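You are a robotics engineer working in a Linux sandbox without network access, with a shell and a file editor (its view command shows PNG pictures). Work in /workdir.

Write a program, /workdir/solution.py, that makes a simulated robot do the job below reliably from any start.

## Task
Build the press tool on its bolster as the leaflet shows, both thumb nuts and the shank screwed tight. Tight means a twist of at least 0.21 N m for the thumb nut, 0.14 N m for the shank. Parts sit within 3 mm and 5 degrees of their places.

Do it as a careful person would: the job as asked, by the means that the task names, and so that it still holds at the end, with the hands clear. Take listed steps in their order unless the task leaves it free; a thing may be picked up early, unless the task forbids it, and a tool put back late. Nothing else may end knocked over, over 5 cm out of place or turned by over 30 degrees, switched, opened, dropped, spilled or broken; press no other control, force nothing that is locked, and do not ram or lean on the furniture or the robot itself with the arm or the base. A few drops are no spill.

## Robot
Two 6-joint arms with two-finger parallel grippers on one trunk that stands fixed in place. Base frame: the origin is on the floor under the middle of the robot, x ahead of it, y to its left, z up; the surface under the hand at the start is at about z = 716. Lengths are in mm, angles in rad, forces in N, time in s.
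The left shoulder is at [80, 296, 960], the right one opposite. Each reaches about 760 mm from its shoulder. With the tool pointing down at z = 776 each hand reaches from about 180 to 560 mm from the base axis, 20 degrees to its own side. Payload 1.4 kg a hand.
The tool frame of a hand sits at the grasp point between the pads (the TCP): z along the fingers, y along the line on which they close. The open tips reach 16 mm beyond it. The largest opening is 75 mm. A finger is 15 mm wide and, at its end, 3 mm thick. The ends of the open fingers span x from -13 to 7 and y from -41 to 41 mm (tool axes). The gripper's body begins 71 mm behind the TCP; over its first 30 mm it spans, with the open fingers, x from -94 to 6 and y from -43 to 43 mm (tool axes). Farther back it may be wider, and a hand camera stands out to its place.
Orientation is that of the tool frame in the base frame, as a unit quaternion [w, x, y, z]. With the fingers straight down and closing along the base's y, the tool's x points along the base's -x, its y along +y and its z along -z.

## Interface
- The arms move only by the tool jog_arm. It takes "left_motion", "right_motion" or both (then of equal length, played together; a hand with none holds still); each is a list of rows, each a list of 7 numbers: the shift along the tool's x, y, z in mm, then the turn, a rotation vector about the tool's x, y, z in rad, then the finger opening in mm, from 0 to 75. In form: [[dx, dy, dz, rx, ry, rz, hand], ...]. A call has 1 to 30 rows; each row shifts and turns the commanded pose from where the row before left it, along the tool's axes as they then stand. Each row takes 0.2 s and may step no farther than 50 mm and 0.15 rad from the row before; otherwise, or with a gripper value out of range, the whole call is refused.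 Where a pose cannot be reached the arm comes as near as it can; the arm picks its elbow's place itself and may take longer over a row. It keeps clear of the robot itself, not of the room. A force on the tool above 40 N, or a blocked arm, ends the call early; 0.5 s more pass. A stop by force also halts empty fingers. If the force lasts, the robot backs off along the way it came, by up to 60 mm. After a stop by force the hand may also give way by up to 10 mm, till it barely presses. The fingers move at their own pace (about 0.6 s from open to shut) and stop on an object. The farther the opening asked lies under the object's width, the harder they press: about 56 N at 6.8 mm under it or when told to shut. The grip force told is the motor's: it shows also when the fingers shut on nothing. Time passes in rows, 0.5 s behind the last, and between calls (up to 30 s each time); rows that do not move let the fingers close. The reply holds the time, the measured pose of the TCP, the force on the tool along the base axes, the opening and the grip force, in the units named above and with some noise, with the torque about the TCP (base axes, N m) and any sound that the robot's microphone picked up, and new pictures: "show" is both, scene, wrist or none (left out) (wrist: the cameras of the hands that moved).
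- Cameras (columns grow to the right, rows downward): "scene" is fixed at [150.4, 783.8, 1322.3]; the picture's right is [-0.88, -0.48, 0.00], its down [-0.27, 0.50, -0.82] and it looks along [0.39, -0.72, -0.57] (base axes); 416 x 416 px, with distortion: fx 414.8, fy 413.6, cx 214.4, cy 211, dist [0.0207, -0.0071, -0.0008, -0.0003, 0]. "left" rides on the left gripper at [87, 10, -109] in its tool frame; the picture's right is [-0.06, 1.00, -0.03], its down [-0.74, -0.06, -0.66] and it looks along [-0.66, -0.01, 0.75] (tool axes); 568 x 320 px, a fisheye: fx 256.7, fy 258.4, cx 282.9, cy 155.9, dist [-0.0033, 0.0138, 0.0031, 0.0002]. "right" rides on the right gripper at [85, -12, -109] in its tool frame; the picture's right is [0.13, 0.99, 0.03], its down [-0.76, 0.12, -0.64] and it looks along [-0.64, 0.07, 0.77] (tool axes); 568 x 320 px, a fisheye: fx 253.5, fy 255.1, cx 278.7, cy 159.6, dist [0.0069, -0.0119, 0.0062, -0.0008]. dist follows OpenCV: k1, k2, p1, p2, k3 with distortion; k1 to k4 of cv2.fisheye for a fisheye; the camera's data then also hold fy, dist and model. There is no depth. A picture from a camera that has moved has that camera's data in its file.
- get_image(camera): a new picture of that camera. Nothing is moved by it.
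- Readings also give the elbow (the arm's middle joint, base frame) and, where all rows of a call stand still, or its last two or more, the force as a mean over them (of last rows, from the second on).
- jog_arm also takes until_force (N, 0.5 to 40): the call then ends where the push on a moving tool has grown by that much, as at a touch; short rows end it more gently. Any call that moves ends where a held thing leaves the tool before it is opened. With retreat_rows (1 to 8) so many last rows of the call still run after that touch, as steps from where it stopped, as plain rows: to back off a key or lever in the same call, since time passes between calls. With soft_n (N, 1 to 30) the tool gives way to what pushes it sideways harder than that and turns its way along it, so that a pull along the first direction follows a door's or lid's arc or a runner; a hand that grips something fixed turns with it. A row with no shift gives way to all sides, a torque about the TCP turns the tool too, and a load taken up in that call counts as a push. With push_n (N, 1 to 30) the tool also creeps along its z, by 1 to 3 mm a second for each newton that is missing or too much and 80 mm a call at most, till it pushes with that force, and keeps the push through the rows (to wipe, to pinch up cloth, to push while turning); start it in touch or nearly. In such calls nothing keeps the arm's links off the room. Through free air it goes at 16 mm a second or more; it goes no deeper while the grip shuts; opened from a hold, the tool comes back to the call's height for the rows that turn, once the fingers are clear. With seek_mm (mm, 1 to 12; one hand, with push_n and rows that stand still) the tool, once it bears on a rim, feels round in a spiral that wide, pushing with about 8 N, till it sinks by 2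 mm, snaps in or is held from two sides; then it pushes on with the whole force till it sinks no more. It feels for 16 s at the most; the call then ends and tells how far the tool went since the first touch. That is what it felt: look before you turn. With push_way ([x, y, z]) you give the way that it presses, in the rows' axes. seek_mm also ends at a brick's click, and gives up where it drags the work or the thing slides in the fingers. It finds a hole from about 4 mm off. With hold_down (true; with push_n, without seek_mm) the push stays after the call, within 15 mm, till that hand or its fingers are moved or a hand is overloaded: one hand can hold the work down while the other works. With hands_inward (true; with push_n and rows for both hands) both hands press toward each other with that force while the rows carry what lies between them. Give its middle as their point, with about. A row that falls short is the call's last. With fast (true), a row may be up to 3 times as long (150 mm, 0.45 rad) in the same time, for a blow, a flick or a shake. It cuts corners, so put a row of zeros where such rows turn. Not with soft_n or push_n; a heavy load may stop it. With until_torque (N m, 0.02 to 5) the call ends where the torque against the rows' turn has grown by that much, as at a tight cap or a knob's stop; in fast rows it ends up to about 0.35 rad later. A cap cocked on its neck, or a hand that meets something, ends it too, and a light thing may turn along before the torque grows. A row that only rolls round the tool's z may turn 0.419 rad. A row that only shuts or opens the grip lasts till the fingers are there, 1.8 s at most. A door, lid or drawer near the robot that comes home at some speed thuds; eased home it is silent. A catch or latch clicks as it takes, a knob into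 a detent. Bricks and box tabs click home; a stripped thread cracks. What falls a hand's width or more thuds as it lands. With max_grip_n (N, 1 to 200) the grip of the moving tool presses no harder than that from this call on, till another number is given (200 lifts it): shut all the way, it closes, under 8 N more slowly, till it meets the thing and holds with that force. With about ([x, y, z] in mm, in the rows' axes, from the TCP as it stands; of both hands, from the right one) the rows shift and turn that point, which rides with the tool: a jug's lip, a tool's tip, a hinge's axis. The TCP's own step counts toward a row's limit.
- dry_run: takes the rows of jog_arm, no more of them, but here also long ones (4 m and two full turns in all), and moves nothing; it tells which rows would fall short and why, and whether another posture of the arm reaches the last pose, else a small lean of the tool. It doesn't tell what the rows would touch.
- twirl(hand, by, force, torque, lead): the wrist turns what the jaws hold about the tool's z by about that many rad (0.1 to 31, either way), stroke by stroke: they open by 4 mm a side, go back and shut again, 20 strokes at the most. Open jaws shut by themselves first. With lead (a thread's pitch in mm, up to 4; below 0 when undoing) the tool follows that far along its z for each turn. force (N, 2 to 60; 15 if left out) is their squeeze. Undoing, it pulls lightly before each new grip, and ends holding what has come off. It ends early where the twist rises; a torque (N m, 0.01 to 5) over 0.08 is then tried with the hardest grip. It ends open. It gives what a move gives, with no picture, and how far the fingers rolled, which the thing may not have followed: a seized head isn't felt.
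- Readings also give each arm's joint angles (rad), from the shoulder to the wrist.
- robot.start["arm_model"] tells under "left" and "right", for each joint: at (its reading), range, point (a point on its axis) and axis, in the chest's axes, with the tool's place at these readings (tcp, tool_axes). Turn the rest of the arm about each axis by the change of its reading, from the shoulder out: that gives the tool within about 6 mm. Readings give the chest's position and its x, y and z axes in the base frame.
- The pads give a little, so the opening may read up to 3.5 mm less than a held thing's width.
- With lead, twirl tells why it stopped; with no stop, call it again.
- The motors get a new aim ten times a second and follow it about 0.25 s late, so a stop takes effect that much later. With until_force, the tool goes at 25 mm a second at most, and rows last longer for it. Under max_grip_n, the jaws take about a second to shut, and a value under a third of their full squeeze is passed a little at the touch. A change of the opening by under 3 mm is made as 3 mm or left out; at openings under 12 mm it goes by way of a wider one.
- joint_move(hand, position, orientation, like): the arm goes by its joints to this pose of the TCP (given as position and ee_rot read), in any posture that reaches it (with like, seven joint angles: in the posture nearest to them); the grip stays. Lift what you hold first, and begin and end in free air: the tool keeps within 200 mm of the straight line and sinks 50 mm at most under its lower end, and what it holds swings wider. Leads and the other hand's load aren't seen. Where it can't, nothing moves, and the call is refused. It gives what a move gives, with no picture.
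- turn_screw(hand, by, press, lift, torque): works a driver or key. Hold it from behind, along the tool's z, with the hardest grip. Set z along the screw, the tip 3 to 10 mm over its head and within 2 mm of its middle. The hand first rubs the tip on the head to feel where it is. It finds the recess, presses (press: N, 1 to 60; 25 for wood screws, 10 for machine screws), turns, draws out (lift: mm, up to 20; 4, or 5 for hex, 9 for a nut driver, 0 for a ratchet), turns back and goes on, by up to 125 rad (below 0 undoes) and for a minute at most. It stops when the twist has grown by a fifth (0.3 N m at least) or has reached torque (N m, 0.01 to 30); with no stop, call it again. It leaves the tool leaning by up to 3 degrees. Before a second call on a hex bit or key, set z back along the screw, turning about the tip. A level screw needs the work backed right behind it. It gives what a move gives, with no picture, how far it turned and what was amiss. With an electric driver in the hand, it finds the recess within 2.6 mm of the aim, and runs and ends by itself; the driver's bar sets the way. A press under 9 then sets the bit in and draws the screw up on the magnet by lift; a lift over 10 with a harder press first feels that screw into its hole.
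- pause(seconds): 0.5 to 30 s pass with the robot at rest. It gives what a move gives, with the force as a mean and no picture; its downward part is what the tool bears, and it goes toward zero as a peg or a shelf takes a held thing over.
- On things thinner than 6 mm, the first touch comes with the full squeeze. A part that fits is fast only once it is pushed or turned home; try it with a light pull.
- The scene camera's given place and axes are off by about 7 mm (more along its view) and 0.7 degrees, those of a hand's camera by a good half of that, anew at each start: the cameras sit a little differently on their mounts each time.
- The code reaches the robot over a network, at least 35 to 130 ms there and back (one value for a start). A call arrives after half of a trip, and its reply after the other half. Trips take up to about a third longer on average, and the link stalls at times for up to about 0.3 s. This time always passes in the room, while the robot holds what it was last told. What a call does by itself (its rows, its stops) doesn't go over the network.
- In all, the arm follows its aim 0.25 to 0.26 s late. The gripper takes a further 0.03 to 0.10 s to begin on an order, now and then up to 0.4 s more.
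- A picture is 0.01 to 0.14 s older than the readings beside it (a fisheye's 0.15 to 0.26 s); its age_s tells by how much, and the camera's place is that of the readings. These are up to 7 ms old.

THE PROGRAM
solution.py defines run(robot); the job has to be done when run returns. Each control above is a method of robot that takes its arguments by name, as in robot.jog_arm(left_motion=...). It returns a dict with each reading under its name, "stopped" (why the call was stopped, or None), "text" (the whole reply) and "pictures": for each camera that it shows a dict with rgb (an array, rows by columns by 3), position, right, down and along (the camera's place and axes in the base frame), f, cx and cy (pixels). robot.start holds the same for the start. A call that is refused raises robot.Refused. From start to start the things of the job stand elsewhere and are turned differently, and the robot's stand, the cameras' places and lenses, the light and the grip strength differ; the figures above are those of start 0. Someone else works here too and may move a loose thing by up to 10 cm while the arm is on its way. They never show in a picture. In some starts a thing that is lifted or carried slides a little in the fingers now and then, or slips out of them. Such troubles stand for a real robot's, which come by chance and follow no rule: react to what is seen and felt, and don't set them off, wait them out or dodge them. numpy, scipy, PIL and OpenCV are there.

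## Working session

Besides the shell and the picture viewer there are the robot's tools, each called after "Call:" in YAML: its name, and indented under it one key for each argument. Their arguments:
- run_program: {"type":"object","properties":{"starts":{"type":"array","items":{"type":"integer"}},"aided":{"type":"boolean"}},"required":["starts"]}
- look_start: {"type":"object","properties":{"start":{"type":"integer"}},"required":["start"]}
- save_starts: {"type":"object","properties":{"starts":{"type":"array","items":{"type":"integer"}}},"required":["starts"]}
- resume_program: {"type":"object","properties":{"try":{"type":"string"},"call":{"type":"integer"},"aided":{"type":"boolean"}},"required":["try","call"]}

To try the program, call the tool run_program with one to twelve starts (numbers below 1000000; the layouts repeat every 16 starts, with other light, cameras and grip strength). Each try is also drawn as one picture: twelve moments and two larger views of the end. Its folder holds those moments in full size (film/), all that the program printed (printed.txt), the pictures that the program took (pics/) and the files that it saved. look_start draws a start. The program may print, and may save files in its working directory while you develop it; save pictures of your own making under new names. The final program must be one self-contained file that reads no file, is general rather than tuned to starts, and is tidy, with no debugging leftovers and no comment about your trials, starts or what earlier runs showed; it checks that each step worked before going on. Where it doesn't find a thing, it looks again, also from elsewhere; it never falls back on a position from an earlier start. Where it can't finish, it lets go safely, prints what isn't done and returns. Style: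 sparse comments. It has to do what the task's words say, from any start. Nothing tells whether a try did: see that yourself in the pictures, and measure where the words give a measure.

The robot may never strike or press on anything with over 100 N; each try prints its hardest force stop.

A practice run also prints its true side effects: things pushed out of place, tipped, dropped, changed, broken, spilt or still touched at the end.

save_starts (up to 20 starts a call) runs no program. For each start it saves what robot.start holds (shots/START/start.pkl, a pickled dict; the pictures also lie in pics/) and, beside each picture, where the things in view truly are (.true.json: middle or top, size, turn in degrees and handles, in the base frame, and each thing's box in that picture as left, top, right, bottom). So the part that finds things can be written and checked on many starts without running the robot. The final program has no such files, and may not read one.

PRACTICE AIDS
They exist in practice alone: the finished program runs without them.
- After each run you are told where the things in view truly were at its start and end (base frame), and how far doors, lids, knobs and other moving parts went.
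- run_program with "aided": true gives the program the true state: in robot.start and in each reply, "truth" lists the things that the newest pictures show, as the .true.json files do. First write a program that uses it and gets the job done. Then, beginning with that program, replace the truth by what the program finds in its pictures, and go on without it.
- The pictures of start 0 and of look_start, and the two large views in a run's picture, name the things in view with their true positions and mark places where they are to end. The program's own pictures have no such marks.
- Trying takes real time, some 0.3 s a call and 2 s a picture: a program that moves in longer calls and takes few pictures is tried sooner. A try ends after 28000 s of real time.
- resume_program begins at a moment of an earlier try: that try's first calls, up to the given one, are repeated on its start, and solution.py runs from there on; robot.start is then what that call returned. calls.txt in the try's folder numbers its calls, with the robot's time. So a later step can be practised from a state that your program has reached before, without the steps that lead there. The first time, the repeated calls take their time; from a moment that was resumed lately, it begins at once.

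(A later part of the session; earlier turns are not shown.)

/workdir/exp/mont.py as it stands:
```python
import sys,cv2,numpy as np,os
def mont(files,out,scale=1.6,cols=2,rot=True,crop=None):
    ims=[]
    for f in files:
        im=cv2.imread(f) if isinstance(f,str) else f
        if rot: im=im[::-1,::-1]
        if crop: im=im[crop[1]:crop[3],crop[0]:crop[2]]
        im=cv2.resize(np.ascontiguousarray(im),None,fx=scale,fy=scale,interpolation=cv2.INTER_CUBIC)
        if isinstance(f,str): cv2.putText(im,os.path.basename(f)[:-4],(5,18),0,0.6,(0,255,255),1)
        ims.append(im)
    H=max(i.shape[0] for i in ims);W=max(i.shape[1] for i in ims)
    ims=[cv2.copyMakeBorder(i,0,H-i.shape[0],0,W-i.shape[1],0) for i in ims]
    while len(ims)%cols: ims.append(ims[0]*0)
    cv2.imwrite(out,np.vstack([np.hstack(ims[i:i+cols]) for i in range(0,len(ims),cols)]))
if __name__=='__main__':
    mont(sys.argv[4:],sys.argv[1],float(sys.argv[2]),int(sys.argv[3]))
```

View /workdir/pics/a.png

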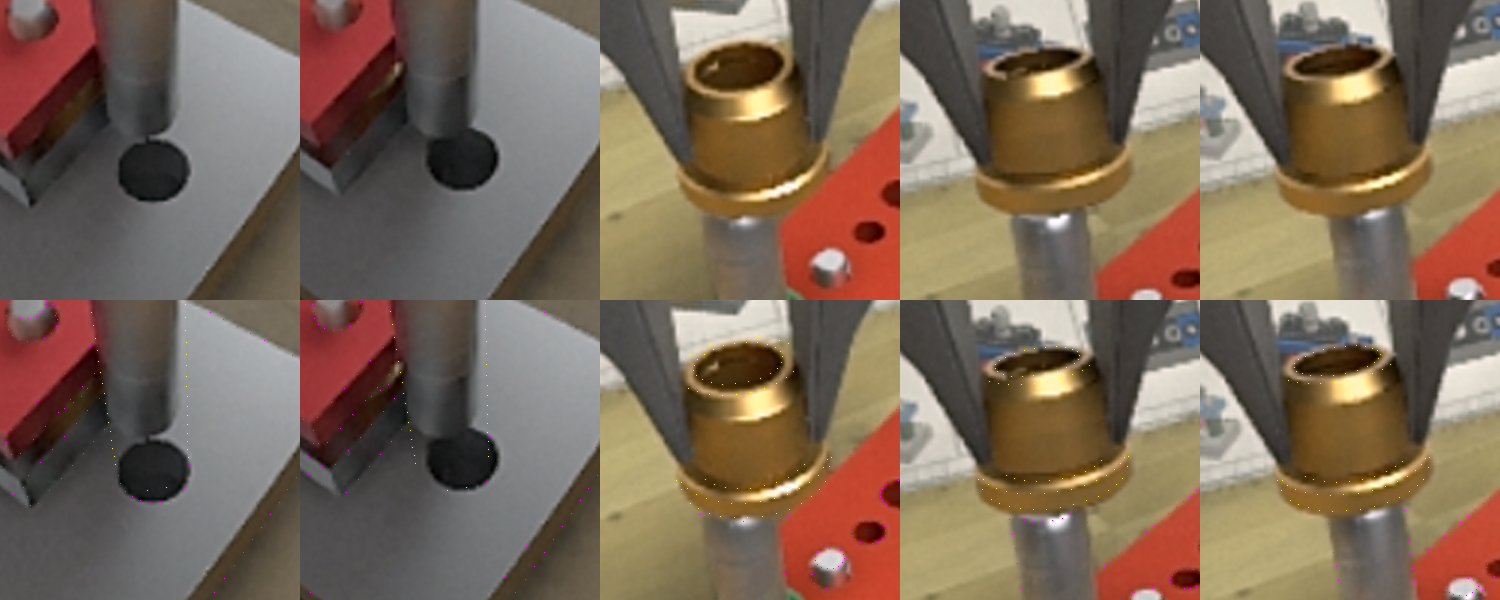

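View /workdir/pics/v1.png

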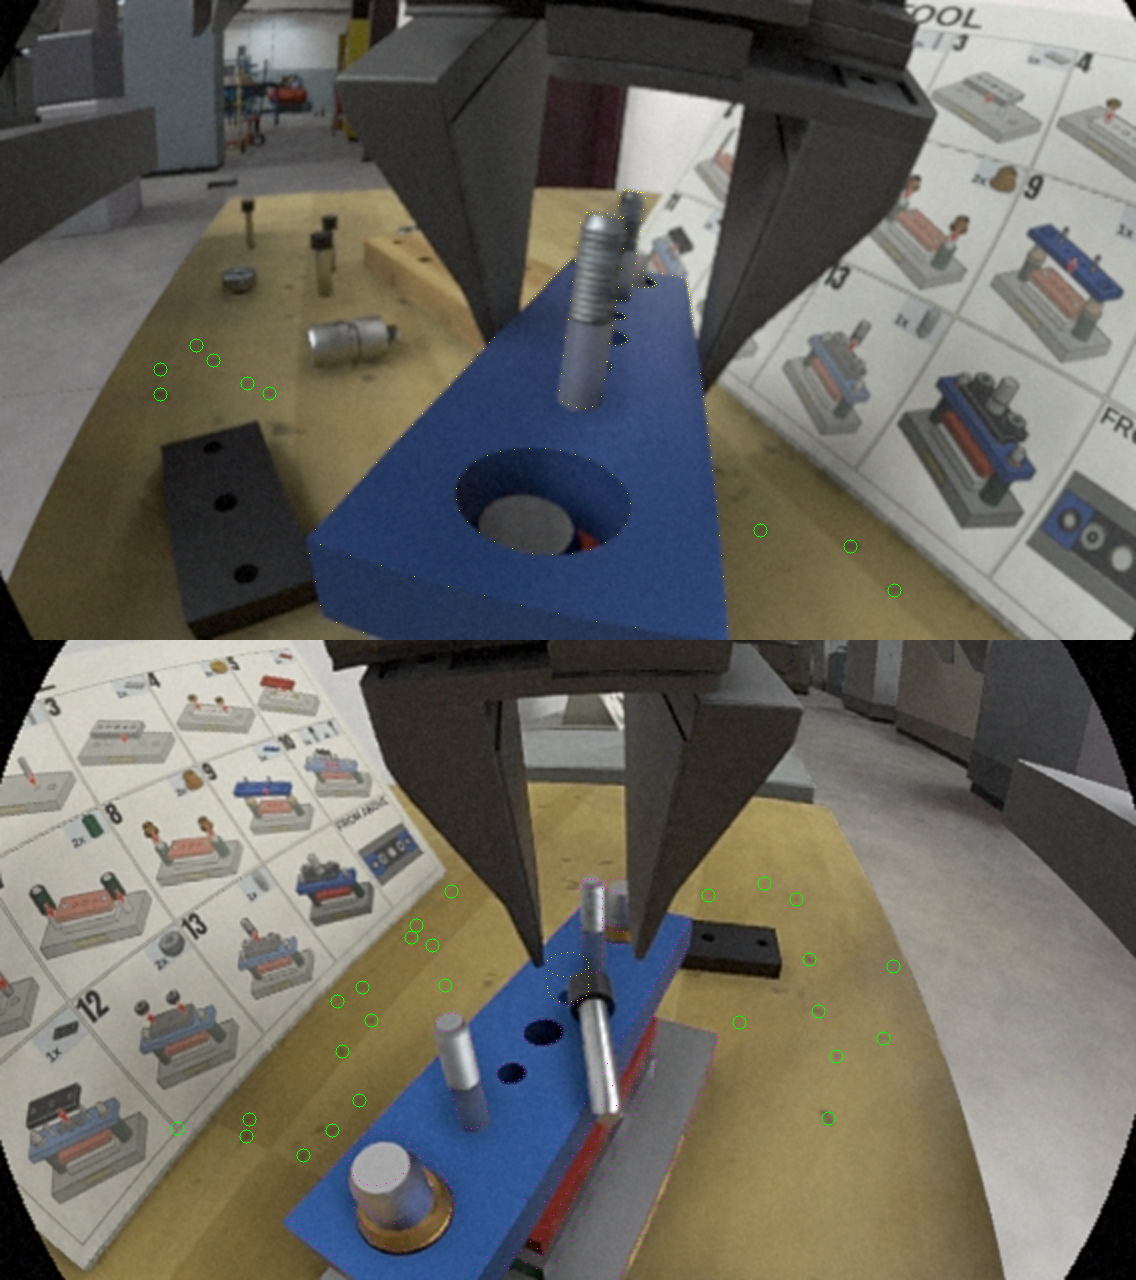

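```bash
cd /workdir
./lg 020_start10 | grep -B7 -A3 -m1 "again" | cut -c1-150; ./lg 020_start9 | grep -B6 -A2 -m1 "coarse 0.56" | cut -c1-170;  ./lg 020_start9 | awk '/PLAN punch plate/{p=1} /PLAN thin/{p=0} p' | grep -E "lower|way" | cut -c1-170 | tail -12; for s in 7 9 10 11; do ./lg 020_start$s | grep -A1 track | grep way | sed 's/.*np.int64(\([01]\)), \([-0-9]*\), np.float64(\([0-9.]*\)))]$/\1:\2:\3/' | tr '\n' ' '; echo; done; sed -n 70,100p exp/off.py
```

```text
[288 503] SEEN stripper plate 0.20 0.00 151.28 108.46 0.79
[288 503] PLAN pillar -68 [485.9 228.8 52.3]
[288 503] way 6.00 [(array([486., 229., 4]), np.int64(0), 42, np.float64(0.9)), (array([503., -127., 4]), np.int64(0), 42, np.float64(3.09))]
[288 503] route 0.00 27.00
[290 509] route 0.00 17.98
[293 514] look 2 [1.7 -0.4 0.9 -0.8 -4.4 -0.6]
[293 514] align 4 [-2.7 0.5 -0.2 -3.3 -3.1 1.2] 0.89
[293 514] !! again [8 -2.2 2.1 1.2 -0.6 -0.9]
[295 515] look 2 [1 -0.4 -0.2 -0.6 0.7 -0.7]
[295 515] align 4 [-2.9 0.3 -0.3 -3 -3.2 1.9] 0.88
[295 515] confirm [0.1 0.1 -3.3] 0.78 0.49
[455 758] PLAN thin punch -19 [531.3 23.9 23.3]
[455 758] way 4.19 [(array([531., 24., 0]), np.int64(0), 24, np.float64(0.61)), (array([446., -43., 45]), np.int64(0), 24, np.float64(1.58))]
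[455 758] route 0.00 27.00
[457 765] route 0.00 25.69
[460 772] look 3 [0.3 -0.2 0.2 -0.2 -0.4 0.1]
[460 772] align 6 [-0.9 1 0.8 1.6 -6.3 -4.8] 0.54
[460 772] !! coarse 0.56 [0 -4 0]
[460 772] align 6 [-0.7 1.9 1.4 8.2 -8.7 5.5] 0.71
[460 772] !! again [3.2 1.4 -7 -5 7.3 -0.3]
[403 667] way 2.71 [(array([544., -340., 0]), np.int64(1), 6, np.float64(0.28)), (array([447., -24., 68]), np.int64(1), 6, np.float64(0.43))]
[415 689] way 2.43 [(array([544., -340., 0]), np.int64(1), 6, np.float64(0.0)), (array([447., -24., 68]), np.int64(1), 6, np.float64(0.43))]
[436 726] lower 0.00 [-0.2 -1.3 17.1] [-11.2 -2.9 -1.7] [4.6 3.6 5.9]
[437 729] lower 6.00 [1.1 -1.7 16.7] [-9 -6.6 -3] [5.1 5.4 10.7]
[438 731] lower 12.00 [0.4 -0.6 15.9] [-8.5 -9.7 1.4] [-3.6 -1.8 14.4]
[439 733] lower 16 [0.4 -0.6 15.9] [-6.9 -12.8 1.8] [-5.5 -3.5 16]
[446 744] lower 0.00 [0.7 -0.8 16.3] [1.4 -9 -2.2] [-11.9 -10.1 0.2]
[447 746] lower 6.00 [-2 -2.9 2.6] [-13.9 5.7 -1.8] [-2.2 -1.2 3.3]
[448 747] lower 0.00 [-1.5 -3.4 2.7] [-16 3.4 -4.4] [6.3 4.5 3.5]
[449 749] lower 6.00 [-0.3 -4.9 1.8] [-16.9 -1.6 -8.1] [-6.5 -3.8 7.3]
[450 751] lower 12.00 [-1.9 -1.8 1.5] [-15 -5.1 -1.2] [-3.8 -2.1 13.5]
[451 753] lower 18.00 [-1 -2.5 1.6] [-14.4 -5.7 -4.3] [-0.4 0.5 20.1]
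0:-6:1.17 0:0:0.16 1:18:1.21 0:-6:1.72 0:0:0.77 1:6:0.13 0:24:1.66 0:0:0.07 
0:0:1.06 0:0:0.18 1:12:1.05 1:0:0.66 0:30:1.69 1:6:0.37 0:-12:1.48 0:0:0.09 0:42:3.05 0:6:0.87 0:30:1.31 0:0:0.09 1:6:0.43 0:24:1.58 
1:30:1.46 0:0:1.14 1:0:0.88 1:0:0.68 1:0:0.76 1:0:0.14 0:42:3.09 0:0:0.66 1:24:1.47 0:30:1.42 1:0:0.09 0:18:0.62 
0:0:1.22 0:0:0.63 1:0:0.8 0:-6:1.65 0:-6:1.11 1:0:0.04 0:-12:1.12 0:-6:0.64 1:0:0.62 0:-6:1.46 1:-6:0.12 0:-6:0.67 1:18:0.47 
                dict(slots)[key].append((field,i,j))
    nd=len(slots)
    def mk(d):
        a={f:np.array(getattr(kind,f),float) for f in('blocks','rounds','bores')}
        for (k,ws),v in zip(slots,d):
            for f,i,j in ws:a[f][i,j]+=v
        return kind._replace(**a)
    d=np.zeros(nd+1)+1e-3;xs=np.zeros((len(cases),6));T0=[p.T for _,p,_ in cases]
    sd=np.r_[[1e-3 if k in fixed or k[-1] in fixed else 1. for k,_ in slots],0.5,np.tile(pose_sd,len(cases))]
    for reach in reaches:
        JJ=[];M=[];W=[];cache={}
        for c,(views,part,others) in enumerate(cases):
            sz=size[c] if np.ndim(size) else size
            if sz not in cache: cache[sz]=[Shape(mk(d[:nd]+e),sz) for e in np.vstack([np.zeros(nd),1e-5*np.eye(nd)])]
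            S=cache[sz];T=nudged(T0[c],xs[c,:3],xs[c,3:])
            for v in views:
                o=[]
                for s in S: part.shape=s;part.put(T);o.append(part.outline(v,others))
                part.shape=S[0];part.put(T)
                P,t=o[0]
                if not len(P) or any(len(a)!=len(P) for a,_ in o): continue
                px,nm=v.normals(P,t);m,w=v.edges(px,nm,reach)
                e=px+m[:,None]*nm;a=norm(v.sample((e+1.5*nm)[None]))[0];b=norm(v.sample((e-1.5*nm)[None]))[0];sg=(a-b)/(a+b)
                J=np.zeros((len(P),len(sd)))
                for k in range(nd): J[:,k]=((v.pixels(o[k+1][0])-px)*nm).sum(1)/1e-5
                J[:,nd]=sg
                for k in range(6):
                    u=np.eye(6)[k]*1e-5;J[:,nd+1+6*c+k]=((v.pixels(carry(nudged(T,u[:3],u[3:])@inv(T),P))-px)*nm).sum(1)/1e-5
                JJ.append(J);M.append(m-sg*d[nd]);W.append(w)
        J=np.vstack(JJ);m=np.concatenate(M);w=np.concatenate(W);x=np.r_[d,xs.ravel()];st=0*x
        for width in np.linspace(reach,.3*reach,5):
```

```bash
cd /workdir && wc -l src/*.py && cat build.py && ls runs | tail -12
```

```text
  121 src/a_geom.py
  176 src/b_view.py
  146 src/c_model.py
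  170 src/d_calib.py
  192 src/e_parts.py
  191 src/f_bench.py
  168 src/g_arm.py
  212 src/h_plan.py
  222 src/i_hand.py
  116 src/k_job.py
   85 src/z_dev.py
 1799 total
"""build.py [final | experiment.py [state.pkl]]"""
import sys, glob, re, base64, zlib
text = ''.join(open(f).read() for f in sorted(glob.glob('/workdir/src/[a-y]_*.py')))
if sys.argv[1:] == ['final']:
    text = re.sub(r'(?m)^ *(note|dump)\(.*\n', '', text).rstrip() + '\n'
else:
    text += '\n\n' + open('/workdir/src/z_dev.py').read()
    if len(sys.argv) > 2:
        text += f"\nSTATE = zlib.decompress(base64.b64decode({base64.b64encode(zlib.compress(open(sys.argv[2], 'rb').read()))!r}))\n"
    if len(sys.argv) > 1:
        text += '\n' + open(sys.argv[1]).read()
compile(text, 'solution.py', 'exec')
open('/workdir/solution.py', 'w').write(text)
print(len(text.splitlines()), 'lines', len(text), 'bytes')
014_start7
015_start7
016_start7
017_start7
018_start3
019_start3
020_start10
020_start11
020_start3
020_start5
020_start7
020_start9
```

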